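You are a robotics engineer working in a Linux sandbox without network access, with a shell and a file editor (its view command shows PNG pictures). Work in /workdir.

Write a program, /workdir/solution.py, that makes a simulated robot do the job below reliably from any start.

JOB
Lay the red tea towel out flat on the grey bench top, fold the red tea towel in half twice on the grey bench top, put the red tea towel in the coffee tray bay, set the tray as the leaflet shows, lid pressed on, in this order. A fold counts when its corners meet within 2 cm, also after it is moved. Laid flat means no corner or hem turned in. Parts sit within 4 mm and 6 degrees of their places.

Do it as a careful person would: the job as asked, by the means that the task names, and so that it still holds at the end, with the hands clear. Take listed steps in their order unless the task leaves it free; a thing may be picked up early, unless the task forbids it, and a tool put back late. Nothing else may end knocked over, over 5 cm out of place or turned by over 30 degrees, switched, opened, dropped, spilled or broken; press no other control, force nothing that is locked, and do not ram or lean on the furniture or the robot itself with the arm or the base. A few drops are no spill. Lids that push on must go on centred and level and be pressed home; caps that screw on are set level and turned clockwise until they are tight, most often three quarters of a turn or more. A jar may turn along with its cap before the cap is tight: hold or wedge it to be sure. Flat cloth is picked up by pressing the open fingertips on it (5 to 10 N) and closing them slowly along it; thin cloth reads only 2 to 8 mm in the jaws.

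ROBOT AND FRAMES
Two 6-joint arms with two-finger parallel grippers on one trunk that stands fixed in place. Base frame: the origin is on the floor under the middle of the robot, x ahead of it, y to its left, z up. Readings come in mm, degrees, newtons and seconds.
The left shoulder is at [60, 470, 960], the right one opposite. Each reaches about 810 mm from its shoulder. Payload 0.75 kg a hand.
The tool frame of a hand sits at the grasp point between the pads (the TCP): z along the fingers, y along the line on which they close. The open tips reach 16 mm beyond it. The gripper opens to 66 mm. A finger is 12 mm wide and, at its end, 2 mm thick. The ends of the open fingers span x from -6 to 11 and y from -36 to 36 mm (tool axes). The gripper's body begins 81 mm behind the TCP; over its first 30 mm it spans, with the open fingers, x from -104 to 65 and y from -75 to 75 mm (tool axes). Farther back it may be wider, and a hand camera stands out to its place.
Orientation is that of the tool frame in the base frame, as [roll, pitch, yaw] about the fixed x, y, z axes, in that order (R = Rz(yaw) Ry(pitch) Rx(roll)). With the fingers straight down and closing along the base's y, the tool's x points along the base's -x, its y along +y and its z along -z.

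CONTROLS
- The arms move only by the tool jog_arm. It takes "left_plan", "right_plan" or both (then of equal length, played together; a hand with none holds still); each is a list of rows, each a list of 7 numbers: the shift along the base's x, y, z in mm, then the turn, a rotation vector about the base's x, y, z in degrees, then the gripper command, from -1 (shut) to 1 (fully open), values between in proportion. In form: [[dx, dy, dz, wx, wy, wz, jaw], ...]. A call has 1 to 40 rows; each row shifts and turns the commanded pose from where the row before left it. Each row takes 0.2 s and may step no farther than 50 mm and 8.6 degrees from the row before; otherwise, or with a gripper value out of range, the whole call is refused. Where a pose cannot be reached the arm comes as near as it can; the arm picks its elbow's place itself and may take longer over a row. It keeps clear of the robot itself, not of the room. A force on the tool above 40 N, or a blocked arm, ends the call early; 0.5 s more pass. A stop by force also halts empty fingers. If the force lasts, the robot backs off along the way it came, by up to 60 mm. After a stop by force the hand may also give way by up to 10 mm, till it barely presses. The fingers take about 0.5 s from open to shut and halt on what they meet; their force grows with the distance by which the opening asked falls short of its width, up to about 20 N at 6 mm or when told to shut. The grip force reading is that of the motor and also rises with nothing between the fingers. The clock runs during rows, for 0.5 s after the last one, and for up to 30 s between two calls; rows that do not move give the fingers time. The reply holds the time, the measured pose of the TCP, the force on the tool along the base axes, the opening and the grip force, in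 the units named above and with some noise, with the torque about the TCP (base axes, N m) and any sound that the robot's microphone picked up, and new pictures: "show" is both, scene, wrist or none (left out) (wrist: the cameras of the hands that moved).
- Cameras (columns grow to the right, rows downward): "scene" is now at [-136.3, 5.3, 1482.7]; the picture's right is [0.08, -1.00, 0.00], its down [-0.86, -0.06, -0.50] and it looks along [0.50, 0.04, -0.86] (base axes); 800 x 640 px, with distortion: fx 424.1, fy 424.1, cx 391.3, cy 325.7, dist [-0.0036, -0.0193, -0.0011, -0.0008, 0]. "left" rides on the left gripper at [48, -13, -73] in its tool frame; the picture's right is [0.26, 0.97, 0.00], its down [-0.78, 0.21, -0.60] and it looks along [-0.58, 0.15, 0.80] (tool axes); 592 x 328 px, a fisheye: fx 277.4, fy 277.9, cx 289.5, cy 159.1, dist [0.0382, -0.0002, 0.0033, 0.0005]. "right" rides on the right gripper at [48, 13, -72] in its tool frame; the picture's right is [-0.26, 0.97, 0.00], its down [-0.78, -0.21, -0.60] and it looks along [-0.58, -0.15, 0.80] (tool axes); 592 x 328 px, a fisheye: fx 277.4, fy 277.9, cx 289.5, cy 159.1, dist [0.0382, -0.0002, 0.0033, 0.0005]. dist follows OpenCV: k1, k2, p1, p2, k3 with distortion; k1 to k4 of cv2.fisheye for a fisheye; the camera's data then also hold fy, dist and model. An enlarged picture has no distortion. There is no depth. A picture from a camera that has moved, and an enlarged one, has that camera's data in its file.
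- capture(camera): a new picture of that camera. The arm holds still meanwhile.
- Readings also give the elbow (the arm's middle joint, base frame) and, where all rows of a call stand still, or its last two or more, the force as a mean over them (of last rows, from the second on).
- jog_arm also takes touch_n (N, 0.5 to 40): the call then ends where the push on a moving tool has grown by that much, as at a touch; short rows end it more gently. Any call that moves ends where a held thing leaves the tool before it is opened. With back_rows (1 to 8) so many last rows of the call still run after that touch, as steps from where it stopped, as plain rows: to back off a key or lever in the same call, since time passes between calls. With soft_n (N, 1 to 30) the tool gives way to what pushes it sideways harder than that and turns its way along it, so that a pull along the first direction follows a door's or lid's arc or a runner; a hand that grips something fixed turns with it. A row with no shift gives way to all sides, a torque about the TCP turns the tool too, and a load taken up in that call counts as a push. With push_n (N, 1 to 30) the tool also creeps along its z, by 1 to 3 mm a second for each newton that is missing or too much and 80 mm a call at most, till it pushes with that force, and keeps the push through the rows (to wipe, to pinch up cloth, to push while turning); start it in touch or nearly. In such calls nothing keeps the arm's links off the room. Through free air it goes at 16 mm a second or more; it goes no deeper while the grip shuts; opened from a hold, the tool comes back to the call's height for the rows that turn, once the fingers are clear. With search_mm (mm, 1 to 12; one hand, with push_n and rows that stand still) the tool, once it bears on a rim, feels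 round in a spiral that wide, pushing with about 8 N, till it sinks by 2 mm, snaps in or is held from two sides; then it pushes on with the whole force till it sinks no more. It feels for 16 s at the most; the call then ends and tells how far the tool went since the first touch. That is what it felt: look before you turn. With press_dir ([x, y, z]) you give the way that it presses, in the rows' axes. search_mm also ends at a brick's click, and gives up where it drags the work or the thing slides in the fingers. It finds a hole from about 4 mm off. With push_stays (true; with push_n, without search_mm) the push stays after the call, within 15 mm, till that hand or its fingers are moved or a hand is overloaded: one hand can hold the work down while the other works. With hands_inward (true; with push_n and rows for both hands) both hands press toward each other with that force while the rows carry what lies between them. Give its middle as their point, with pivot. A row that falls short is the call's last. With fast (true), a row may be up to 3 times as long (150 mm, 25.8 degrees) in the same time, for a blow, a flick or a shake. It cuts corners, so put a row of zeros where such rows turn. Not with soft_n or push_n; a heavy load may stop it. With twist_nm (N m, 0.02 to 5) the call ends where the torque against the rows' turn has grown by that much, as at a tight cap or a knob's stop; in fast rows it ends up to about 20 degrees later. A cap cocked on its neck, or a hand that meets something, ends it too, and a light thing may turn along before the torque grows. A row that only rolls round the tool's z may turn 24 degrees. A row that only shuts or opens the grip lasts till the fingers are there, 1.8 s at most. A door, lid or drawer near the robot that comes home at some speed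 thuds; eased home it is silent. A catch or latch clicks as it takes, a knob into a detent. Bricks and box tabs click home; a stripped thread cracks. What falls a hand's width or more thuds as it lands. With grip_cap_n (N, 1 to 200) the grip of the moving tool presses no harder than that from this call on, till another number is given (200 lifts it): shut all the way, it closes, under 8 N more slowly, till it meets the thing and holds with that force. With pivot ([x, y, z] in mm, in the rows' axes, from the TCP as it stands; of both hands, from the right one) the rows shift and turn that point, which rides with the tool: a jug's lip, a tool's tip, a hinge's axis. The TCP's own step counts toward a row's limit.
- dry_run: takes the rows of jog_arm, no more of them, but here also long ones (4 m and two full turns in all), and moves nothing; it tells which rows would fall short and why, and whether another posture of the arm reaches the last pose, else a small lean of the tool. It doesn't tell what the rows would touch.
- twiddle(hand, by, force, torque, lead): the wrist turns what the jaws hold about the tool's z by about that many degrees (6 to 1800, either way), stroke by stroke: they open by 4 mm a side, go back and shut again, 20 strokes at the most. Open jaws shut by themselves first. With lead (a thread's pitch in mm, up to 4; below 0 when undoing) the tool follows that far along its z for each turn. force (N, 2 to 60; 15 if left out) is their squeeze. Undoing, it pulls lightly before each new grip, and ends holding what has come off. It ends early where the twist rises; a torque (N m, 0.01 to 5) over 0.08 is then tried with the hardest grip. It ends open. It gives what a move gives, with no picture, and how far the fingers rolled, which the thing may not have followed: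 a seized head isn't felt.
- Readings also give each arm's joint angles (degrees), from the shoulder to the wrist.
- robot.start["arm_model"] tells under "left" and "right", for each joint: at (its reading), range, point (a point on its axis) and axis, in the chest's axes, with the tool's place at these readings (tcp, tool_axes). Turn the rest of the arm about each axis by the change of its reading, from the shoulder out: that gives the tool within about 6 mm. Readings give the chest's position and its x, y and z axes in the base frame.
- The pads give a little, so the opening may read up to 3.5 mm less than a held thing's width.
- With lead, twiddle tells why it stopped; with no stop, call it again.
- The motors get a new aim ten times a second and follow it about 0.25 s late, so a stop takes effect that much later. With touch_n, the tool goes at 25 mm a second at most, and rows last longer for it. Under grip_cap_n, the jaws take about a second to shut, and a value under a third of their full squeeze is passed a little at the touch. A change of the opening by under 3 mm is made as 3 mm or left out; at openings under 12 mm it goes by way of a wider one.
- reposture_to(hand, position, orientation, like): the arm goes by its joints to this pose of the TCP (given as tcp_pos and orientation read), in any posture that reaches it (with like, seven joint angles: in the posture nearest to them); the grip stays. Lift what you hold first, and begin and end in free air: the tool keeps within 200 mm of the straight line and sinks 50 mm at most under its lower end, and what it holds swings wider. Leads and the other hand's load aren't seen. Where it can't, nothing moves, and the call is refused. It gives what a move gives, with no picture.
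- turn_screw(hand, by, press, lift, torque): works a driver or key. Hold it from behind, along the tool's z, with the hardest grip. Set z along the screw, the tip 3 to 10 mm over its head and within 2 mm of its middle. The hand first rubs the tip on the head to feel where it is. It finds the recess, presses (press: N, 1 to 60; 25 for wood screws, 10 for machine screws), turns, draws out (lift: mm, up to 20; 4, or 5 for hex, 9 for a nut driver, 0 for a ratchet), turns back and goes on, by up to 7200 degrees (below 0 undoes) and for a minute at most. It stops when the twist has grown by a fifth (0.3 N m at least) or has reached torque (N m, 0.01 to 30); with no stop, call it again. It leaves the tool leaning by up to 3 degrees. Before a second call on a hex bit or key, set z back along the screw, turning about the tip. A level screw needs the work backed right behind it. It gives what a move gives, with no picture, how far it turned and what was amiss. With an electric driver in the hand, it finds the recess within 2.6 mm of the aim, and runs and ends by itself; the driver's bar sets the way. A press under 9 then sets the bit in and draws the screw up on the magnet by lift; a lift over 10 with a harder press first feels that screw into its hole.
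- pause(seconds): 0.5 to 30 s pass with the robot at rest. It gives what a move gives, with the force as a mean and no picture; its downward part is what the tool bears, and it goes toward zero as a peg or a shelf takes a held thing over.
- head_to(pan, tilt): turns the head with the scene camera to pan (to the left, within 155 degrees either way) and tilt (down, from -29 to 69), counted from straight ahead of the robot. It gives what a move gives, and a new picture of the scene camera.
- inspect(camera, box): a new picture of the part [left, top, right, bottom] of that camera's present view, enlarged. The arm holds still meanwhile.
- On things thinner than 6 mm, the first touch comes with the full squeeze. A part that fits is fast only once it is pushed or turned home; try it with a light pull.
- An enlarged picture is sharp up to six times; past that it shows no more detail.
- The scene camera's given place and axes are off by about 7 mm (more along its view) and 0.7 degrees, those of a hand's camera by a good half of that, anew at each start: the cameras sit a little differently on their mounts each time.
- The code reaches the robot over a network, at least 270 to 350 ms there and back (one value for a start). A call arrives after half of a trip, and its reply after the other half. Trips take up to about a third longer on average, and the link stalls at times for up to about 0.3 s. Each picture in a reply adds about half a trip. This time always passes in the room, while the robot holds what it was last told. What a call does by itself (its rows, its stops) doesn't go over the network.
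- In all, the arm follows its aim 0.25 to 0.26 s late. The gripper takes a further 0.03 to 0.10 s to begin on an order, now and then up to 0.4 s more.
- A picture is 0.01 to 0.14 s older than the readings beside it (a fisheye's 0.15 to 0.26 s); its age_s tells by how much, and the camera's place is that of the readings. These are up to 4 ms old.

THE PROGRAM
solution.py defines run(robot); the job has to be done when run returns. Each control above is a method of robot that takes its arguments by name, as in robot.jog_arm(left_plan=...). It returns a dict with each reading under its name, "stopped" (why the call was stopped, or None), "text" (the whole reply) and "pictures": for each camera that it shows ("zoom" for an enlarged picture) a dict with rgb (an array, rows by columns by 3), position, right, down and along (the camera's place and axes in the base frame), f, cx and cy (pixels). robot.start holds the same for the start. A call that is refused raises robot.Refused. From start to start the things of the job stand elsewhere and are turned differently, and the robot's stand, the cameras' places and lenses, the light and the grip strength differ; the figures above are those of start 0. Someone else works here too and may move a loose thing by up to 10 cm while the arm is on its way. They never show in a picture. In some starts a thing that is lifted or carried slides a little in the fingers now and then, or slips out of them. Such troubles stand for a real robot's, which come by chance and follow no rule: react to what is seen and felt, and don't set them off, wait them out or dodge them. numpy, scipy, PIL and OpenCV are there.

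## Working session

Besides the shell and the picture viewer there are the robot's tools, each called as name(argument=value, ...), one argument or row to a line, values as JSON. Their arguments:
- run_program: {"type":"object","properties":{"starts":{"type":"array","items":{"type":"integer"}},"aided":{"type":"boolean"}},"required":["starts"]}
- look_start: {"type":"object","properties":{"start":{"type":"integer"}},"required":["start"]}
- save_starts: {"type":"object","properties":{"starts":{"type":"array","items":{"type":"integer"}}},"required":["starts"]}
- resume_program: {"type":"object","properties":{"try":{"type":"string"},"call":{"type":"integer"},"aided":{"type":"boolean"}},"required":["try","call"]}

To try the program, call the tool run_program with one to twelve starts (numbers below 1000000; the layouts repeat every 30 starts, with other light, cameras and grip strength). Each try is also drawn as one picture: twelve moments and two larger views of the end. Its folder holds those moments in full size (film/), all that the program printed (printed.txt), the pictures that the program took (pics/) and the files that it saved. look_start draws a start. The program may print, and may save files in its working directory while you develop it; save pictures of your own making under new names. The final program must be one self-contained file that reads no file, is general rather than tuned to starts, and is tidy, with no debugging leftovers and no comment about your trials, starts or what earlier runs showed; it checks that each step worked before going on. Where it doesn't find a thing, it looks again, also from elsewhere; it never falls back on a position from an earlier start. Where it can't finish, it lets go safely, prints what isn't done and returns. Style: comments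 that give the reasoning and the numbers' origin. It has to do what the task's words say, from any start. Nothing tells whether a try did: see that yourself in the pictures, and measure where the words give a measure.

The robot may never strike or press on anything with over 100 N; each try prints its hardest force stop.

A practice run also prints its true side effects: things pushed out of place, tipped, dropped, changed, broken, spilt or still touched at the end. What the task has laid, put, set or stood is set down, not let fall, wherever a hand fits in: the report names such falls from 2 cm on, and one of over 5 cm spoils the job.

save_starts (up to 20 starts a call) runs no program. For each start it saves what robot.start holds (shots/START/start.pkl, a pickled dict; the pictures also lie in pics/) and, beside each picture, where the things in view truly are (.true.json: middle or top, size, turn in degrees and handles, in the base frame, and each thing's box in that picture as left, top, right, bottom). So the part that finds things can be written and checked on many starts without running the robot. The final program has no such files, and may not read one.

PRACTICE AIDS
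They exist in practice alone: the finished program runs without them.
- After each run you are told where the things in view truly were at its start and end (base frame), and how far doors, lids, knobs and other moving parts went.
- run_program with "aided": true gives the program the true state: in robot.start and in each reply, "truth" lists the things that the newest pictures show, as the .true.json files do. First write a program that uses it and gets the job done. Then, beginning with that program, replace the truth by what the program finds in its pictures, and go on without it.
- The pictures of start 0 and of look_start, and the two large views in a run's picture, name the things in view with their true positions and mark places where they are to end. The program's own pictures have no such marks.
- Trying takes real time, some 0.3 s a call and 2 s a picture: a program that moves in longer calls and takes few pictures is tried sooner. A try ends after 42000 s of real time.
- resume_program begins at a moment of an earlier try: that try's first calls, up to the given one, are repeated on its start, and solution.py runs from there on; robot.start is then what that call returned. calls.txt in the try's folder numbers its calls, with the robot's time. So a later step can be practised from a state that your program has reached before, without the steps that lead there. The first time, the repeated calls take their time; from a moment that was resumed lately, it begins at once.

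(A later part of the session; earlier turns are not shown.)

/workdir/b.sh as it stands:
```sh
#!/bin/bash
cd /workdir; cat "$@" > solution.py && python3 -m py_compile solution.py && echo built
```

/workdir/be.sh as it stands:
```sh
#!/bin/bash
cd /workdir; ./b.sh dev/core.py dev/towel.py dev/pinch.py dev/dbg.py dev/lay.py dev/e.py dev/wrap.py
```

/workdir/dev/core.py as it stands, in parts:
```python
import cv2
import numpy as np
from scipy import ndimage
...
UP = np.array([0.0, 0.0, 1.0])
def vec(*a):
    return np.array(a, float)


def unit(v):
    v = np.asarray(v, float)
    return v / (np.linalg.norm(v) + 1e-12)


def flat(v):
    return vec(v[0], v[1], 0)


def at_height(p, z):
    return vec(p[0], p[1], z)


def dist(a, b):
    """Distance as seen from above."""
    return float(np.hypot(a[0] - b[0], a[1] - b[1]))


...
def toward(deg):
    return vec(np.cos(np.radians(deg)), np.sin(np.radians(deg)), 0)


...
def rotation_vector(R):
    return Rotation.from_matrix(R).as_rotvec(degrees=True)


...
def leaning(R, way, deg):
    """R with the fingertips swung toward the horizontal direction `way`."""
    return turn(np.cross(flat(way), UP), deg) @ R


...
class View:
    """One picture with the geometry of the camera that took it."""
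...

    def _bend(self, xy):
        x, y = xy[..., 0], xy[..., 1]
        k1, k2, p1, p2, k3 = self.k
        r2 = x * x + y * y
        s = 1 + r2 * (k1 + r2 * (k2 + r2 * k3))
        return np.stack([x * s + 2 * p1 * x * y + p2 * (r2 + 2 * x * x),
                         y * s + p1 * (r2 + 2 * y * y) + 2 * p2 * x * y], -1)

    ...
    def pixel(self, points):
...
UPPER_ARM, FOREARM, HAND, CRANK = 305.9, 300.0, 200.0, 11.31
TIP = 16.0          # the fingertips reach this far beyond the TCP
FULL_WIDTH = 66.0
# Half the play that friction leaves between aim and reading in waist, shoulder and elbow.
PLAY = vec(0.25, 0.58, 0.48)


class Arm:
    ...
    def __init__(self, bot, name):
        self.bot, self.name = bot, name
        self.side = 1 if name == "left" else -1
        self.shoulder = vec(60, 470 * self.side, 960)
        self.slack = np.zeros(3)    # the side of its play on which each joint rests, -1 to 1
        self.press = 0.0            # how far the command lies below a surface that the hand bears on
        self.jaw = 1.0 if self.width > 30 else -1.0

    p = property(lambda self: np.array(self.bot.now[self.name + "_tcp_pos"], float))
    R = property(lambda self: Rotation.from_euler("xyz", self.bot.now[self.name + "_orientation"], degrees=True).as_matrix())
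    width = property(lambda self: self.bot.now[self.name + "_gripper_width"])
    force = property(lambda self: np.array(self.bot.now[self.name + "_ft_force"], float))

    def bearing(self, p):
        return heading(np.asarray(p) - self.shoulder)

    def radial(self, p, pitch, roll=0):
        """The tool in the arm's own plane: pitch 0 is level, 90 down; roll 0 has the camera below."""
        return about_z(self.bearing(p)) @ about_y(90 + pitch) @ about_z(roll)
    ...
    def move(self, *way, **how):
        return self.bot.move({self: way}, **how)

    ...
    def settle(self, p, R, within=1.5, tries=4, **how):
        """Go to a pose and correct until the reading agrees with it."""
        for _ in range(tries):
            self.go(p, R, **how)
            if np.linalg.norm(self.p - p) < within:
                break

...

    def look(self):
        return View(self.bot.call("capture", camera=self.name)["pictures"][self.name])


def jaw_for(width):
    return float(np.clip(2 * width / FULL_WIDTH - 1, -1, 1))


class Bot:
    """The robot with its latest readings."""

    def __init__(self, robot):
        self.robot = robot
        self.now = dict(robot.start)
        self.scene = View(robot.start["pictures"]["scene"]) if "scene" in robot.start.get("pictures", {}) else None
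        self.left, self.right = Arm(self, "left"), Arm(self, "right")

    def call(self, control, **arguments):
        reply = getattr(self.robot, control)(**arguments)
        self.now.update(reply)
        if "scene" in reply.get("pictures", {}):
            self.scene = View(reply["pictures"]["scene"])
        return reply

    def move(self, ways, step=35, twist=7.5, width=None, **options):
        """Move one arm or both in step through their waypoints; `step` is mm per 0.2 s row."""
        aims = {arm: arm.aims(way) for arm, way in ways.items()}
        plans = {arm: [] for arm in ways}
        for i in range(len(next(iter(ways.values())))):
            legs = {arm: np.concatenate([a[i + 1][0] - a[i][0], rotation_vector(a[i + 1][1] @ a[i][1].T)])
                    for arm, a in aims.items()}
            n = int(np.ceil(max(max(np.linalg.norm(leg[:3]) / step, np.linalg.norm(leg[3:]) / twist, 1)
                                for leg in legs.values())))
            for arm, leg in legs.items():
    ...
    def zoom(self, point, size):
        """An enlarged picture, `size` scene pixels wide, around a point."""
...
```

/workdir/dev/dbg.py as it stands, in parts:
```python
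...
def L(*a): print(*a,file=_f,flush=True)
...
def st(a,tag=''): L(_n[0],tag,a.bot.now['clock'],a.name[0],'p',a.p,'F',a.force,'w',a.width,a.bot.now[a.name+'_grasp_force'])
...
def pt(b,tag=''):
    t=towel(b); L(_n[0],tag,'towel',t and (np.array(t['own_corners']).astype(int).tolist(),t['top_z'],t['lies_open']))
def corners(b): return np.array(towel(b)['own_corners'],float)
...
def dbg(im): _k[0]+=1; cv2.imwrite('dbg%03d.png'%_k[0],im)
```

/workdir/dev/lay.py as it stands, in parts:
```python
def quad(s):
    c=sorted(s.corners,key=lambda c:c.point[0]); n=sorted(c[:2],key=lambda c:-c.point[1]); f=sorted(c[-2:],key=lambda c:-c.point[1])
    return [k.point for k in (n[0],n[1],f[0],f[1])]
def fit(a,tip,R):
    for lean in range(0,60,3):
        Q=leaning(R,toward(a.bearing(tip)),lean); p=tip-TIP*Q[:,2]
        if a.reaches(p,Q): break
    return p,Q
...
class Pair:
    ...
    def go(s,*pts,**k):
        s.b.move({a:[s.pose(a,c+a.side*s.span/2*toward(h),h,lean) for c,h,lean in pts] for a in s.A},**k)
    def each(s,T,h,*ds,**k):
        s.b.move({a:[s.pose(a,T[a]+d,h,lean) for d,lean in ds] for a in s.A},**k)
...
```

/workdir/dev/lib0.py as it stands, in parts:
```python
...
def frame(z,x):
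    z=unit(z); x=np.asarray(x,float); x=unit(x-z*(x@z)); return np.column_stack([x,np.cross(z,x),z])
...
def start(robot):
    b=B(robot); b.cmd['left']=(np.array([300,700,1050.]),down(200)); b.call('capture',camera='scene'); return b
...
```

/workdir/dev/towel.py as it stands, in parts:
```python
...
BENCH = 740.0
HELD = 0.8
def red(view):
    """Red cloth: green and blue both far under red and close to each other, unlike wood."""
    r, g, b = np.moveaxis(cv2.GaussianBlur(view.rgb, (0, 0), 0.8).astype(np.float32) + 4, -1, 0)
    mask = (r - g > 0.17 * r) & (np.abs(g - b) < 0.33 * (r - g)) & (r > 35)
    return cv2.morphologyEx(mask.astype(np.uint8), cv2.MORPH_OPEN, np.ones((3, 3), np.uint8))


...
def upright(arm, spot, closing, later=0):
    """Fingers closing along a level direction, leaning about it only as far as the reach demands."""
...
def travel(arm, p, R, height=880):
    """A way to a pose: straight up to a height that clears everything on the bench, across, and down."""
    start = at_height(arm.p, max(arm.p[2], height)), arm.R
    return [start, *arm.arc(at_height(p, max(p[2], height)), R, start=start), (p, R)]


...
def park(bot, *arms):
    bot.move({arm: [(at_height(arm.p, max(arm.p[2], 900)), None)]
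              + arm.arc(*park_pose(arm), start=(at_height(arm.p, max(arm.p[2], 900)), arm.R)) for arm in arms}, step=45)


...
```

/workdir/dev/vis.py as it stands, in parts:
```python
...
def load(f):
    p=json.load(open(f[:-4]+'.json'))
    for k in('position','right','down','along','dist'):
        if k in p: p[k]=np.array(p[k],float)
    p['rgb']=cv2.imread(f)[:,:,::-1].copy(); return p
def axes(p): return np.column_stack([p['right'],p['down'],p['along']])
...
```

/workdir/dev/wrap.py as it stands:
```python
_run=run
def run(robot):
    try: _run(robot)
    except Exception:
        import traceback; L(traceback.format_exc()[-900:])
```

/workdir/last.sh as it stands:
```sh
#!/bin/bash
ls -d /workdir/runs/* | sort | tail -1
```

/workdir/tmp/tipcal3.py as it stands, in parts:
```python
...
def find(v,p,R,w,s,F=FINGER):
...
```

View /workdir/tmp/m.png

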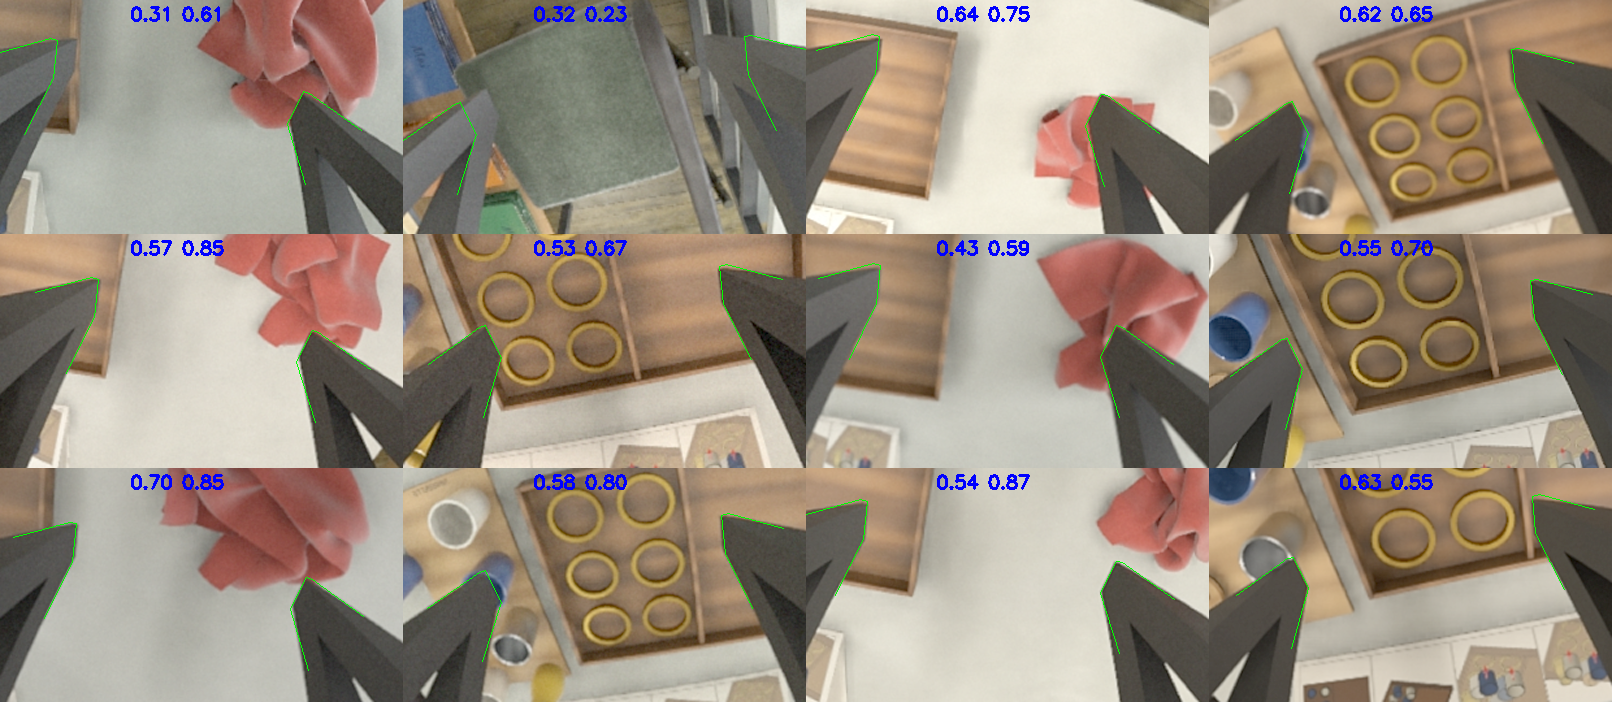

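```bash
cd /workdir && cat > tmp/tipcal4.py <<'E'
exec(open('tmp/tipcal3.py').read().split('out={}')[0])
D=[]
for i in range(1,40,3):
    s=pickle.load(open(f'shots/{i}/start.pkl','rb'))
    for h in ('left','right'):
        D.append((View(s['pictures'][h]),np.array(s[h+'_tcp_pos']),Rotation.from_euler('xyz',s[h+'_orientation'],degrees=True).as_matrix()))
F=np.array([[12.5,10.3,-4],[9,2.7,16],[9,.7,16],[-3,.7,16],[-4,.7,-9]])
def score(F): return np.mean([find(*d,66,s,F)[1] for d in D for s in (-1,1)])
best=score(F); print(best)
for it in range(3):
    for ij in ((0,0),(0,1),(4,0),(4,1),(3,0),(1,1)):
        for d in (.7,-.7):
            G=F.copy(); G[ij]+=d; sc=score(G)
            if sc>best+1e-3: best,F=sc,G
print(best,F.tolist())
for k in (0,1):
    a=np.array([[*find(*d,66,-1,F)[0],*find(*d,66,1,F)[0]] for d in D[k::2]]); print(np.median(a,0))
E
python3 tmp/tipcal4.py
```

```text
0.6400865213229106
0.7233206836076883 [[13.2, 8.900000000000002, -4.0], [9.0, 1.3, 16.0], [9.0, 0.7, 16.0], [-0.8999999999999999, 0.7, 16.0], [-5.4, 0.7, -9.0]]
[ 1.  0. -5. -1.]
[6. 0. 0. 2.]
```

```bash
cd /workdir && python3 - <<'E'
s=open('dev/core.py').read()
s=s.replace('''TIP = 16.0          # the fingertips reach this far beyond the TCP
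''','''TIP = 16.0          # the fingertips reach this far beyond the TCP
TIPS = vec(4, 0, TIP)
# Outline of a finger's end as its camera sees it (tool axes, y from the jaw's face), measured in a hand picture.
FINGER = np.array([[13.2, 8.5, -4], [9, 1, TIP], [9, 0.3, TIP], [-1, 0.3, TIP], [-5.4, 0.3, -9]])
''')
s=s.replace('''    def _bend(self, xy):''','''    def corrected(self, error):
        """The same picture from a camera shifted (mm) and turned (degrees) about its own axes."""
        view = copy.copy(self)
        view.position = self.position + self.axes @ error[:3]
        view.axes = self.axes @ Rotation.from_rotvec(error[3:], degrees=True).as_matrix()
        return view

    def _bend(self, xy):''')
s=s.replace('import cv2\n','import copy\n\nimport cv2\n',1)
s=s.replace('''        self.jaw = 1.0 if self.width > 30 else -1.0
''','''        self.jaw = 1.0 if self.width > 30 else -1.0
        self.camera_error = np.zeros(6)
''')
s=s.replace('''    def look(self):
        return View(self.bot.call("capture", camera=self.name)["pictures"][self.name])
''','''    def look(self):
        return View(self.bot.call("capture", camera=self.name)["pictures"][self.name]).corrected(self.camera_error)

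    def calibrate(self):
        """Find the open fingertips in the hand's picture and put its camera right by them.

        The fingers are dark, so this needs something lighter behind them; it tells whether that was so."""
        self.camera_error = np.zeros(6)
        view = self.look()
        light = np.log(cv2.GaussianBlur(view.rgb.max(2).astype(np.float32), (0, 0), 0.7) + 10)
        points, seen, search = [], [], 26
        for side in (-1, 1):
            outline = self.p + ((FINGER + [0, self.width / 2, 0]) * [1, side, 1]) @ self.R.T
            uv = view.pixel(outline)
            left, top = origin = np.floor(uv.min(0)).astype(int) - 5
            columns, rows = np.ceil(uv.max(0)).astype(int) + 6 - origin
            edge = np.zeros((rows, columns), np.float32)
            for a, b in zip(uv[:-1], uv[1:]):
                outward = 1.5 * side * unit([a[1] - b[1], b[0] - a[0]])
                for point in np.linspace(a, b, 2 * int(np.linalg.norm(b - a)) + 2):
                    for sign in (1, -1):
                        edge[tuple(np.round(point + sign * outward - origin).astype(int)[::-1])] += sign
            window = light[top - search:top + rows + search, left - search:left + columns + search]
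            _, contrast, _, at = cv2.minMaxLoc(cv2.matchTemplate(window, edge / edge.clip(0).sum(), cv2.TM_CCORR))
            if contrast < 0.4:
                return False
            points.append(outline[2])
            seen.append(uv[2] + at - search)
        likely = vec(2.5, 2.5, 4, 0.35, 0.35, 0.35)     # the size of the mount's errors, as specified
        self.camera_error = least_squares(
            lambda e: np.concatenate([(view.corrected(e).pixel(points) - seen).ravel(), e / likely]), np.zeros(6)).x
        return True
''')
s=s.replace('''    width = property(''','''    tips = property(lambda self: self.p + self.R @ TIPS)
    width = property(''',1)
open('dev/core.py','w').write(s)
E
cat > dev/pinch.py <<'E'

PRESS = dict(push_n=6, press_dir=[0, 0, -1])


def at_level(points, z):
    return np.concatenate([points[..., :2], np.broadcast_to(z, points.shape[:-1])[..., None]], -1)


class Hem:
    """Where to pinch a hem: `along` mm from its corner, the inner finger `depth` mm onto the cloth."""

    def __init__(self, corner, leg, other_leg, along=22, depth=24):
        self.corner, self.leg, self.other_leg = flat(corner), unit(flat(leg)), unit(flat(other_leg))
        self.inward = np.cross(UP, self.leg) * np.sign(np.cross(UP, self.leg) @ self.other_leg)
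        self.along, self.depth = along, depth

    width = property(lambda self: self.depth + 13)
    spot = property(lambda self: self.corner + self.along * self.leg + (self.depth - self.width / 2) * self.inward)

    def seen(self, view, reach, level=lambda p: BENCH + 2):
        """The corner as a picture shows it; `level` gives the bench's height in that camera's frame."""
        a, b = np.mgrid[-80:81, -80:81]
        wedge = self.corner + a[..., None] * self.leg + b[..., None] * self.other_leg
        uv = view.pixel(at_level(wedge, level(wedge))).astype(np.float32)
        cloth = red(view)
        light = view.rgb.max(2)
        bare = (light > 0.4 * np.percentile(light, 90)) & (cloth == 0)
        votes = cloth.astype(np.float32) - cv2.erode(bare.astype(np.uint8), np.ones((3, 3), np.uint8))
        votes = cv2.remap(votes, uv[..., 0], uv[..., 1], cv2.INTER_LINEAR)
        gain = votes[::-1, ::-1].cumsum(0).cumsum(1)[::-1, ::-1] - 0.1 * (a * a + b * b)
        best = np.unravel_index(np.argmax(np.where(np.maximum(abs(a), abs(b)) <= reach, gain, -np.inf)), a.shape)
        im=np.dstack([np.clip(-votes,0,1)*200,np.clip(-votes,0,1)*200,abs(votes)*200]).astype(np.uint8); im[best[0]]=im[:,best[1]]=(0,255,0); dbg(im)
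        return wedge[best]


def tips(arm):
    return arm.tips


def still(arm, n):
    return [[0, 0, 0, 0, 0, 0, arm.jaw]] * n


def level_fingers(arm, inward):
    """Roll the pressed hand from its inner finger over until the outer one touches too."""
    arm.rows(still(arm, 6), **PRESS)
    arm.rows([[0, 0, 0, *(0.8 * np.cross(inward, UP)), arm.jaw]] * 23, twist_nm=0.15, **PRESS)


def close_on_cloth(arm, inward, sweep=1.0):
    """Close slowly under pressure. The hand follows so that the inner finger keeps its place."""
    widths = np.append(np.linspace(arm.width, 12, 7), [0, 0, 0])
    arm.rows(still(arm, 8) + [[*(sweep * less / 2 * inward), *(0.07 * np.cross(inward, UP)), jaw_for(width)]
                              for less, width in zip(-np.diff(widths), widths[1:])], **PRESS)


def holding(arm):
    return arm.width > HELD


def pinch(bot, hems, Rs=None):
    """Pinch hems, {arm: Hem}, and raise them a little. Returns each corner's offset from its fingertips."""
    Rs = dict(Rs) if Rs else {arm: upright(arm, hem.spot, hem.inward) for arm, hem in hems.items()}
    def over(arm, height, tilt=0):
        R = leaning(Rs[arm], hems[arm].inward, tilt)
        return at_height(hems[arm].spot, height) - R @ TIPS, R
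    bot.move({arm: travel(arm, *over(arm, BENCH + 40, -9)) for arm in hems}, width=FULL_WIDTH, step=45)
    shifts = {}
    for arm, hem in hems.items():
        ok=arm.calibrate(); L('   calibrated',ok,arm.camera_error)
        shifts[arm] = hem.seen(arm.look(), 30) - hem.corner; L('   coarse',shifts[arm])
        hem.corner = hem.corner + shifts[arm]
    for arm, hem in hems.items():
        t=bot.now['clock']
        arm.move(over(arm, BENCH + 25, -9), over(arm, BENCH + 10, -9), step=12, width=hem.width + 6)
        level_fingers(arm, hem.inward); L('   level %.1f'%(rotation_vector(arm.R@Rs[arm].T)@np.cross(hem.inward,UP)),tips(arm))
        Rs[arm], touch = arm.R, tips(arm)[2]
        slope = arm.R[2, 1] * flat(arm.R[:, 1])
        for attempt in range(3):
            arm.move((arm.p + 20 * UP, None), over(arm, touch + 14), step=12, width=hem.width)
            centre = tips(arm); c0=hem.corner
            hem.corner = hem.seen(arm.look(), 25, lambda p: touch + (p - centre) @ slope); L('   fine',hem.corner-c0)
            arm.settle(*over(arm, touch + 6), step=8); L('   off aim',arm.p-over(arm,touch+6)[0])
            close_on_cloth(arm, hem.inward); st(arm,'closed')
            arm.go(arm.p + 22 * UP, step=8); st(arm,'raised, %.1f s'%(bot.now['clock']-t))
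            if holding(arm):
                break
        else:
            return None
    return shifts
E
python3 - <<'E'
s=open('/workdir/dev/lay.py').read()
s=s.replace("p=tip-TIP*Q[:,2]","p=tip-Q@TIPS")
s+='''
def rel(b,a):
    b.call('capture',camera='scene'); C=corners(b); d=C[np.argsort(np.linalg.norm(C-a.tips,axis=1))[0]]-a.tips; return d
def slay(b,H,shifts,width,length,c,lean=40,th=90,h0=90):
    l,r=b.left,b.right; e=toward(th); n=toward(th-90); P=Pair(b,width-H[l].along-H[r].along-2,h0); m=flat(l.tips+r.tips)/2; hang=length-H[l].depth; u=toward(h0-90)
    P.go((m+20*u+800*UP,h0,0),(m+0.35*length*u+(740+0.75*hang)*UP,h0,0),(c-70*n+(hang+35)*UP,th,0),step=30); st(l); st(r); b.call('pause',seconds=0.5); b.zoom(vec(430,0,880),400); pt(b,'hang')
    if not (holding(l) and holding(r)): return
    P.go(*[(c+s*n+z*UP,th,k) for s,z,k in ((-65,hang+18,0),(45,hang-27,5),(length/2,length/2,15))],step=12); st(l); st(r); v=b.zoom(c+60*n,260); pt(b,'laid'); L('call',_n[0])
    T={}
    for a in (l,r):
        t=Hem(c+a.side*width/2*e,-a.side*e,n,H[a].along); t.corner=t.seen(v,55); T[a]=t; L('   scene',t.corner,'+shift',t.corner+shifts[a]); t.corner=t.corner+shifts[a]
    def goal():
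        u=unit(T[l].corner-T[r].corner); mid=(T[l].corner-H[l].along*u+T[r].corner+H[r].along*u)/2
        return {a:at_height(mid+a.side*P.span/2*u+H[a].depth*np.cross(u,UP),740) for a in (l,r)}
    P.each(goal(),th,(0.6*length/2*n+0.72*length/2*UP,5),(38*n+65*UP,0),step=12)
    for a in (l,r): p=T[a].seen(a.look(),25); L('   hand',p); T[a].corner=p
    pt(b); P.each(goal(),th,*[(s*n+z*UP,k) for s,z,k in ((15,35,lean*.7),(0,20,lean))],step=8); st(l); st(r); b.zoom(c+60*n,260); pt(b); L('call',_n[0])
    if not (holding(l) and holding(r)): return
    b.move({a:[(a.p,None)] for a in (l,r)},width=34); b.call('pause',seconds=0.5)
    b.move({a:[(a.p-50*a.R[:,2],None)] for a in (l,r)},step=12); park(b,l,r); return True
'''
open('/workdir/dev/lay.py','w').write(s)
E
cat > dev/e.py <<'E'
def run(robot):
    b=Bot(robot); l,r=b.left,b.right; b.call('capture',camera='scene')
    s=look(b,'start'); nl,nr,fl,fr=quad(s)
    H={l:Hem(nl,nr-nl,fl-nl),r:Hem(nr,nl-nr,fr-nr)}
    sh=pinch(b,H); l.look(); r.look(); L('held',rel(b,l),rel(b,r)); L('call',_n[0])
    if sh is None: return
    if not slay(b,H,sh,dist(nl,nr)-4,dist(nl,fl)-4,vec(380,-20,740)): return
    b.zoom(vec(450,-20,740),230); s=look(b,'folded'); L('call',_n[0])
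E
./be.sh
```

```text
built
```

resume_program(
  try="runs/045_start2",
  call=114,
  aided=true,
)

```text
start 2: the program ran to its end; ended at 320 s after 44 calls; force stops 0; side effects: none; picture: runs/055_start2/film.png
truly, at the start (base frame, mm): red tea towel middle [332.0, 327.0, 761.0], its own corners [[353.0, 397.0, 743.0], [428.0, 305.0, 763.0], [341.0, 194.0, 741.0], [248.0, 415.0, 741.0]], 26% lying open; grey bench top top [575.0, 10.0, 740.0], turned -90.0 degrees; coffee tray bay top [395.0, -17.0, 745.0], turned -90.0 degrees; espresso cup middle [280.0, -345.0, 777.0], turned -94.0 degrees; espresso cup middle [364.0, -351.0, 777.0], turned -94.0 degrees; espresso cup middle [275.0, -429.0, 777.0], turned -94.0 degrees; espresso cup middle [345.0, -438.0, 777.0], turned 4.0 degrees; sugar pot middle [448.0, -356.0, 779.0], turned -94.0 degrees; milk flask middle [535.0, -395.0, 786.0], turned 73.0 degrees; sugar pot lid middle [455.0, -427.0, 762.0], turned 178.0 degrees; coffee tray middle [395.0, -100.0, 755.0], turned -90.0 degrees; crockery board middle [397.0, -395.0, 744.0], turned -94.0 degrees; leaflet middle [705.0, -180.0, 873.0], turned -90.0 degrees
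truly, at the end (base frame, mm): red tea towel middle [440.0, -49.0, 743.0], its own corners [[371.0, 138.0, 743.0], [385.0, -236.0, 743.0], [358.0, -236.0, 741.0], [371.0, 149.0, 741.0]], 52% lying open; grey bench top top [575.0, 10.0, 740.0], turned -90.0 degrees; coffee tray bay top [394.0, 513.0, 745.0], turned -91.0 degrees; espresso cup middle [280.0, -345.0, 777.0], turned -94.0 degrees; espresso cup middle [364.0, -351.0, 777.0], turned -94.0 degrees; espresso cup middle [275.0, -429.0, 777.0], turned -94.0 degrees; espresso cup middle [345.0, -438.0, 777.0], turned 4.0 degrees; sugar pot middle [448.0, -356.0, 779.0], turned -94.0 degrees; milk flask middle [535.0, -395.0, 786.0], turned 73.0 degrees; sugar pot lid middle [455.0, -427.0, 762.0], turned 178.0 degrees; coffee tray middle [392.0, 430.0, 755.0], turned -91.0 degrees; crockery board middle [397.0, -395.0, 744.0], turned -94.0 degrees
```

```bash
cd /workdir; d=$(./last.sh); echo $d; cat $d/log.txt; ls $d $d/pics | head -80
```

```text
/workdir/runs/055_start2
2 start towel ([[274, 175, 741], [269, -213, 741], [561, -224, 741], [565, 167, 741]], 748.0, 0.98)
  area 119 [([566, 169], 91, 3), ([266, 179], 88, 1), ([262, -218], 92, 1), ([559, -229], 94, 2)]
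   calibrated True [-2.8  1.6 -9.5 -0.  -0.1 -0.1]
   coarse [  6.9 -11.2   0. ]
   calibrated True [-1.6  3.7  0.1 -0.1 -0.2  0.3]
   coarse [12.   3.5  0. ]
   STOP 10 stopped in row 17 (left hand): the torque grew by the amount asked; the commanded pose is now the me
   level 2.9 [279.5 144.5 742.3]
   fine [-2.   0.1  0. ]
   off aim [ 0.6  1.2 -0.3]
14 closed 265.8 l p [288.3 141.5 758.2] F [-3.1  2.3  6.2] w 2.1 7.5
15 raised, 19.8 s 267.6 l p [294.1 140.7 778.9] F [-0.7  0.  -4.2] w 2.1 6.9
   STOP 18 stopped in row 19 (right hand): the torque grew by the amount asked; the commanded pose is now the m
   level 4.7 [ 286.4 -188.5  740.1]
   fine [-5.   4.2  0. ]
   off aim [-0.3  0.7  0.7]
23 closed 284.9 r p [ 286.1 -183.4  756.6] F [-4.1 -2.6  8.5] w 1.8 27.0
24 raised, 19.1 s 286.7 r p [ 290.7 -182.   778.5] F [-0.2 -0.7 -3.4] w 1.8 26.6
held [ 2.6 10.6  7.9] [ -0.2 -16.4   0.5]
call 28
29  292.3 l p [ 304.5  151.9 1056.2] F [ 1.8 -3.3 -2.5] w 2.1 6.4
29  292.3 r p [ 306.4 -189.9 1062.5] F [-0.2  2.7 -3.5] w 1.8 27.7
31 hang towel ([[308, 165, 1049], [304, -209, 1047], [315, -232, 783], [313, 156, 763]], 1056.0, 0.1)
32  300.1 l p [520.3 149.3 903.2] F [-6.4  2.9  0.2] w 2.1 7.1
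32  300.1 r p [ 522.9 -187.2  904.1] F [-6.8 -2.4 -1.1] w 1.8 27.2
33 laid towel ([[525, 162, 896], [528, -209, 886], [372, -228, 741], [359, 158, 742]], 897.0, 0.61)
call 33
   scene [354.  165.9   0. ] +shift [360.9 154.6   0. ]
   scene [ 365.  -234.9    0. ] +shift [ 377.  -231.3    0. ]
   hand [366.9 148.6   0. ]
   hand [ 368.  -233.3    0. ]
36  towel ([[423, 146, 805], [434, -228, 797], [364, -232, 741], [368, 155, 742]], 806.0, 0.52)
37  308.3 l p [381.4 125.3 780.3] F [ 1.4 -3.5  1.7] w 2.1 6.6
37  308.3 r p [ 384.1 -209.6  778.2] F [1.1 4.8 1.6] w 1.8 27.3
38  towel ([[394, 138, 778], [405, -242, 767], [357, -236, 741], [371, 149, 742]], 784.0, 0.53)
call 38
44 folded towel ([[371, 138, 743], [385, -236, 743], [358, -236, 741], [371, 149, 741]], 759.0, 0.52)
  area 64 [([512, 152], 90, 1), ([365, 150], 94, 1), ([352, -237], 105, 2), ([514, -256], 88, 0)]
call 44
/workdir/runs/055_start2:
calls.txt
dbg001.png
dbg002.png
dbg003.png
dbg004.png
dbg005.png
dbg006.png
dbg007.png
dbg008.png
film
film.png
log.txt
pics
printed.txt
solution.py

/workdir/runs/055_start2/pics:
152_zoom.json
152_zoom.png
153_scene.json
153_scene.png
154_zoom.json
154_zoom.png
156_left.json
156_left.png
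157_left.json
157_left.png
158_right.json
158_right.png
159_right.json
159_right.png
165_left.json
165_left.png
174_right.json
174_right.png
180_left.json
180_left.png
181_right.json
181_right.png
182_scene.json
182_scene.png
183_scene.json
183_scene.png
186_zoom.json
186_zoom.png
188_zoom.json
188_zoom.png
191_left.json
191_left.png
192_right.json
192_right.png
194_zoom.json
194_zoom.png
199_zoom.json
199_zoom.png
200_zoom.json
200_zoom.png
```

```bash
cd /workdir; cat dev/core.py
```

```text
import copy

import cv2
import numpy as np
from scipy import ndimage
from scipy.optimize import least_squares
from scipy.spatial import cKDTree
from scipy.spatial.transform import Rotation

# ---------------------------------------------------------------------------
# Geometry (mm, degrees, base frame)
# ---------------------------------------------------------------------------

UP = np.array([0.0, 0.0, 1.0])


def vec(*a):
    return np.array(a, float)


def unit(v):
    v = np.asarray(v, float)
    return v / (np.linalg.norm(v) + 1e-12)


def flat(v):
    return vec(v[0], v[1], 0)


def at_height(p, z):
    return vec(p[0], p[1], z)


def dist(a, b):
    """Distance as seen from above."""
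    return float(np.hypot(a[0] - b[0], a[1] - b[1]))


def heading(v):
    return float(np.degrees(np.arctan2(v[1], v[0])))


def toward(deg):
    return vec(np.cos(np.radians(deg)), np.sin(np.radians(deg)), 0)


def wrap(deg):
    return (deg + 180) % 360 - 180


def turn(axis, deg):
    return Rotation.from_rotvec(unit(axis) * deg, degrees=True).as_matrix()


def about_y(deg):
    return turn([0, 1, 0], deg)


def about_z(deg):
    return turn(UP, deg)


def rotation_vector(R):
    return Rotation.from_matrix(R).as_rotvec(degrees=True)


def between(R0, R1, t):
    return Rotation.from_rotvec(rotation_vector(R1 @ R0.T) * t, degrees=True).as_matrix() @ R0


def down(camera_side):
    """Fingers straight down, the hand camera (tool x) toward the given heading."""
    return about_z(camera_side + 180) @ about_y(180)


def leaning(R, way, deg):
    """R with the fingertips swung toward the horizontal direction `way`."""
    return turn(np.cross(flat(way), UP), deg) @ R


# ---------------------------------------------------------------------------
# Cameras
# ---------------------------------------------------------------------------

class View:
    """One picture with the geometry of the camera that took it."""

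    def __init__(self, pic):
        self.rgb = np.ascontiguousarray(pic["rgb"])
        self.position = np.array(pic["position"], float)
        self.axes = np.column_stack([pic["right"], pic["down"], pic["along"]]).astype(float)
        self.f = vec(pic["f"], pic.get("fy", pic["f"]))
        self.centre = vec(pic["cx"], pic["cy"])
        self.k = np.array(pic.get("dist", np.zeros(5)), float)
        self.fisheye = pic.get("model") == "fisheye"

    def corrected(self, error):
        """The same picture from a camera shifted (mm) and turned (degrees) about its own axes."""
        view = copy.copy(self)
        view.position = self.position + self.axes @ error[:3]
        view.axes = self.axes @ Rotation.from_rotvec(error[3:], degrees=True).as_matrix()
        return view

    def _bend(self, xy):
        x, y = xy[..., 0], xy[..., 1]
        k1, k2, p1, p2, k3 = self.k
        r2 = x * x + y * y
        s = 1 + r2 * (k1 + r2 * (k2 + r2 * k3))
        return np.stack([x * s + 2 * p1 * x * y + p2 * (r2 + 2 * x * x),
                         y * s + p1 * (r2 + 2 * y * y) + 2 * p2 * x * y], -1)

    def _spread(self, t):
        return 1 + sum(k * t ** (2 * i + 2) for i, k in enumerate(self.k))

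    def pixel(self, points):
        d = (np.asarray(points, float) - self.position) @ self.axes
        if self.fisheye:
            r = np.hypot(d[..., 0], d[..., 1]) + 1e-9
            t = np.arctan2(r, d[..., 2])
            xy = d[..., :2] * (t * self._spread(t) / r)[..., None]
        else:
            xy = self._bend(d[..., :2] / np.maximum(d[..., 2:], 1e-3))
        return self.centre + self.f * xy

    def ray(self, uv):
        seen = (np.asarray(uv, float) - self.centre) / self.f
        if self.fisheye:
            r = np.linalg.norm(seen, axis=-1, keepdims=True) + 1e-9
            t = r
            for _ in range(6):
                t = r / self._spread(t)
            d = np.concatenate([seen / r * np.sin(t), np.cos(t)], -1)
        else:
            xy = seen
            for _ in range(6):
                xy = xy + seen - self._bend(xy)
            d = np.concatenate([xy, np.ones_like(xy[..., :1])], -1)
            d /= np.linalg.norm(d, axis=-1, keepdims=True)
        return d @ self.axes.T

    def on_level(self, uv, z):
        d = self.ray(uv)
        return self.position + d * ((z - self.position[2]) / np.minimum(d[..., 2], -1e-3))[..., None]


# ---------------------------------------------------------------------------
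# Arms
# ---------------------------------------------------------------------------

# Link lengths and the upper arm's crank, as robot.start["arm_model"] gives them.
UPPER_ARM, FOREARM, HAND, CRANK = 305.9, 300.0, 200.0, 11.31
TIP = 16.0          # the fingertips reach this far beyond the TCP
TIPS = vec(4, 0, TIP)
# Outline of a finger's end as its camera sees it (tool axes, y from the jaw's face), measured in a hand picture.
FINGER = np.array([[13.2, 8.5, -4], [9, 1, TIP], [9, 0.3, TIP], [-1, 0.3, TIP], [-5.4, 0.3, -9]])
FULL_WIDTH = 66.0
# Half the play that friction leaves between aim and reading in waist, shoulder and elbow.
PLAY = vec(0.25, 0.58, 0.48)


class Arm:
    """One arm. Every move is planned from the measured pose, with the joints' play taken up."""

    def __init__(self, bot, name):
        self.bot, self.name = bot, name
        self.side = 1 if name == "left" else -1
        self.shoulder = vec(60, 470 * self.side, 960)
        self.slack = np.zeros(3)    # the side of its play on which each joint rests, -1 to 1
        self.press = 0.0            # how far the command lies below a surface that the hand bears on
        self.jaw = 1.0 if self.width > 30 else -1.0
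        self.camera_error = np.zeros(6)

    p = property(lambda self: np.array(self.bot.now[self.name + "_tcp_pos"], float))
    R = property(lambda self: Rotation.from_euler("xyz", self.bot.now[self.name + "_orientation"], degrees=True).as_matrix())
    tips = property(lambda self: self.p + self.R @ TIPS)
    width = property(lambda self: self.bot.now[self.name + "_gripper_width"])
    force = property(lambda self: np.array(self.bot.now[self.name + "_ft_force"], float))

    def bearing(self, p):
        return heading(np.asarray(p) - self.shoulder)

    def radial(self, p, pitch, roll=0):
        """The tool in the arm's own plane: pitch 0 is level, 90 down; roll 0 has the camera below."""
        return about_z(self.bearing(p)) @ about_y(90 + pitch) @ about_z(roll)

    def joints(self, p, R):
        """Waist, shoulder, elbow, forearm roll, wrist pitch and wrist roll for a pose."""
        w = p - HAND * R[:, 2] - self.shoulder
        d = min(np.linalg.norm(w), UPPER_ARM + FOREARM - 0.01)
        lift = np.degrees(np.arccos((UPPER_ARM ** 2 + d * d - FOREARM ** 2) / (2 * UPPER_ARM * d)))
        bend = np.degrees(np.arccos((d * d - UPPER_ARM ** 2 - FOREARM ** 2) / (2 * UPPER_ARM * FOREARM)))
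        waist = heading(w)
        shoulder = np.degrees(np.arctan2(np.hypot(w[0], w[1]), w[2])) - lift - CRANK
        M = (about_z(waist) @ about_y(shoulder + bend + CRANK)).T @ R
        pitch, roll = np.degrees(np.arccos(np.clip(M[2, 2], -1, 1))), heading(M[:, 2])
        N = (about_z(roll) @ about_y(pitch)).T @ M
        return vec(waist, shoulder, bend + CRANK, roll, pitch, heading(N[:, 0]))

    def pose(self, q):
        waist = about_z(q[0])
        fore = waist @ about_y(q[1] + q[2])
        R = fore @ about_z(q[3]) @ about_y(q[4]) @ about_z(q[5])
        upper = waist @ about_y(q[1] + CRANK)
        return self.shoulder + UPPER_ARM * upper[:, 2] + FOREARM * fore[:, 2] + HAND * R[:, 2], R

    def reaches(self, p, R):
        """True with a few degrees in hand at the shoulder (70), elbow and wrist (126, 175) limits."""
        q = self.joints(p, R)
        return q[1] < 66 and q[2] > 28 and abs(q[3]) < 168 and 8 < q[4] < 121 and abs(q[5]) < 168

    def _aim(self, p, R, slack):
        """The command that brings the arm to rest at a pose, given its sag and its play."""
        q = self.joints(p, R)
        q[:3] += vec(0, -0.0022 * dist(p, self.shoulder), -0.5) + PLAY * slack
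        return self.pose(q)

    def aims(self, way):
        """Commands for the present pose and for each (p, R) of a way."""
        p0, R0 = self.p, self.R
        out = [self._aim(p0 - self.press * UP, R0, self.slack)]
        self.press = 0.0
        for p, R in way:
            p, R = np.asarray(p, float), R0 if R is None else R
            t = 1 - min(1.0, 15 / (np.linalg.norm(p - p0) + 1e-6))
            change = (self.joints(p, R) - self.joints(p0 + (p - p0) * t, between(R0, R, t)))[:3]
            self.slack = np.where(np.abs(change) > 0.09, np.sign(change), self.slack)
            out.append(self._aim(p, R, self.slack))
            p0, R0 = p, R
        return out

    def arc(self, p, R, n=8, start=None):
        """Waypoints along which all joints turn evenly, so that the wrist never flips."""
        q0, q1 = self.joints(*(start or (self.p, self.R))), self.joints(p, R)
        return [self.pose(q0 + (q1 - q0) * t) for t in np.linspace(0, 1, n + 1)[1:]]

    def move(self, *way, **how):
        return self.bot.move({self: way}, **how)

    def go(self, p, R=None, **how):
        return self.move((p, R), **how)

    def bear(self, p, R, **how):
        """Aim at a pose below a surface: the soft arm then presses with about 1.3 N for each mm."""
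        reply = self.go(p, R, **how)
        self.press = 0.0 if reply["stopped"] else max(0.0, self.p[2] - p[2])
        return reply

    def settle(self, p, R, within=1.5, tries=4, **how):
        """Go to a pose and correct until the reading agrees with it."""
        for _ in range(tries):
            self.go(p, R, **how)
            if np.linalg.norm(self.p - p) < within:
                break

    def rows(self, rows, **options):
        self.jaw = rows[-1][6]
        return self.bot.call("jog_arm", **{self.name + "_plan": np.array(rows, float).tolist()}, **options)

    def grip(self, width, **options):
        return self.rows([[0, 0, 0, 0, 0, 0, jaw_for(width)]], **options)

    def swing(self, p, R, **how):
        return self.move(*self.arc(p, R), **how)

    def look(self):
        return View(self.bot.call("capture", camera=self.name)["pictures"][self.name]).corrected(self.camera_error)

    def calibrate(self):
        """Find the open fingertips in the hand's picture and put its camera right by them.

        The fingers are dark, so this needs something lighter behind them; it tells whether that was so."""
        self.camera_error = np.zeros(6)
        view = self.look()
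        light = np.log(cv2.GaussianBlur(view.rgb.max(2).astype(np.float32), (0, 0), 0.7) + 10)
        points, seen, search = [], [], 26
        for side in (-1, 1):
            outline = self.p + ((FINGER + [0, self.width / 2, 0]) * [1, side, 1]) @ self.R.T
            uv = view.pixel(outline)
            left, top = origin = np.floor(uv.min(0)).astype(int) - 5
            columns, rows = np.ceil(uv.max(0)).astype(int) + 6 - origin
            edge = np.zeros((rows, columns), np.float32)
            for a, b in zip(uv[:-1], uv[1:]):
                outward = 1.5 * side * unit([a[1] - b[1], b[0] - a[0]])
                for point in np.linspace(a, b, 2 * int(np.linalg.norm(b - a)) + 2):
                    for sign in (1, -1):
                        edge[tuple(np.round(point + sign * outward - origin).astype(int)[::-1])] += sign
            window = light[top - search:top + rows + search, left - search:left + columns + search]
            _, contrast, _, at = cv2.minMaxLoc(cv2.matchTemplate(window, edge / edge.clip(0).sum(), cv2.TM_CCORR))
            if contrast < 0.4:
                return False
            points.append(outline[2])
            seen.append(uv[2] + at - search)
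        likely = vec(2.5, 2.5, 4, 0.35, 0.35, 0.35)     # the size of the mount's errors, as specified
        self.camera_error = least_squares(
            lambda e: np.concatenate([(view.corrected(e).pixel(points) - seen).ravel(), e / likely]), np.zeros(6)).x
        return True


def jaw_for(width):
    return float(np.clip(2 * width / FULL_WIDTH - 1, -1, 1))


class Bot:
    """The robot with its latest readings."""

    def __init__(self, robot):
        self.robot = robot
        self.now = dict(robot.start)
        self.scene = View(robot.start["pictures"]["scene"]) if "scene" in robot.start.get("pictures", {}) else None
        self.left, self.right = Arm(self, "left"), Arm(self, "right")

    def call(self, control, **arguments):
        reply = getattr(self.robot, control)(**arguments)
        self.now.update(reply)
        if "scene" in reply.get("pictures", {}):
            self.scene = View(reply["pictures"]["scene"])
        return reply

    def move(self, ways, step=35, twist=7.5, width=None, **options):
        """Move one arm or both in step through their waypoints; `step` is mm per 0.2 s row."""
        aims = {arm: arm.aims(way) for arm, way in ways.items()}
        plans = {arm: [] for arm in ways}
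        for i in range(len(next(iter(ways.values())))):
            legs = {arm: np.concatenate([a[i + 1][0] - a[i][0], rotation_vector(a[i + 1][1] @ a[i][1].T)])
                    for arm, a in aims.items()}
            n = int(np.ceil(max(max(np.linalg.norm(leg[:3]) / step, np.linalg.norm(leg[3:]) / twist, 1)
                                for leg in legs.values())))
            for arm, leg in legs.items():
                if width is not None:
                    arm.jaw = jaw_for(width)
                plans[arm] += [(leg / n).tolist() + [arm.jaw]] * n
        for first in range(0, len(next(iter(plans.values()))), 40):
            reply = self.call("jog_arm", **{arm.name + "_plan": rows[first:first + 40] for arm, rows in plans.items()},
                              **options)
            if reply["stopped"]:
                break
        return reply

    def zoom(self, point, size):
        """An enlarged picture, `size` scene pixels wide, around a point."""
        rows, columns = self.scene.rgb.shape[:2]
        half = np.minimum(vec(size, 0.8 * size), vec(columns, rows)) / 2
        middle = np.clip(self.scene.pixel(point), half, vec(columns, rows) - half)
        box = [int(a) for a in (*(middle - half), *(middle + half))]
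        return View(self.call("inspect", camera="scene", box=box)["pictures"]["zoom"])
```

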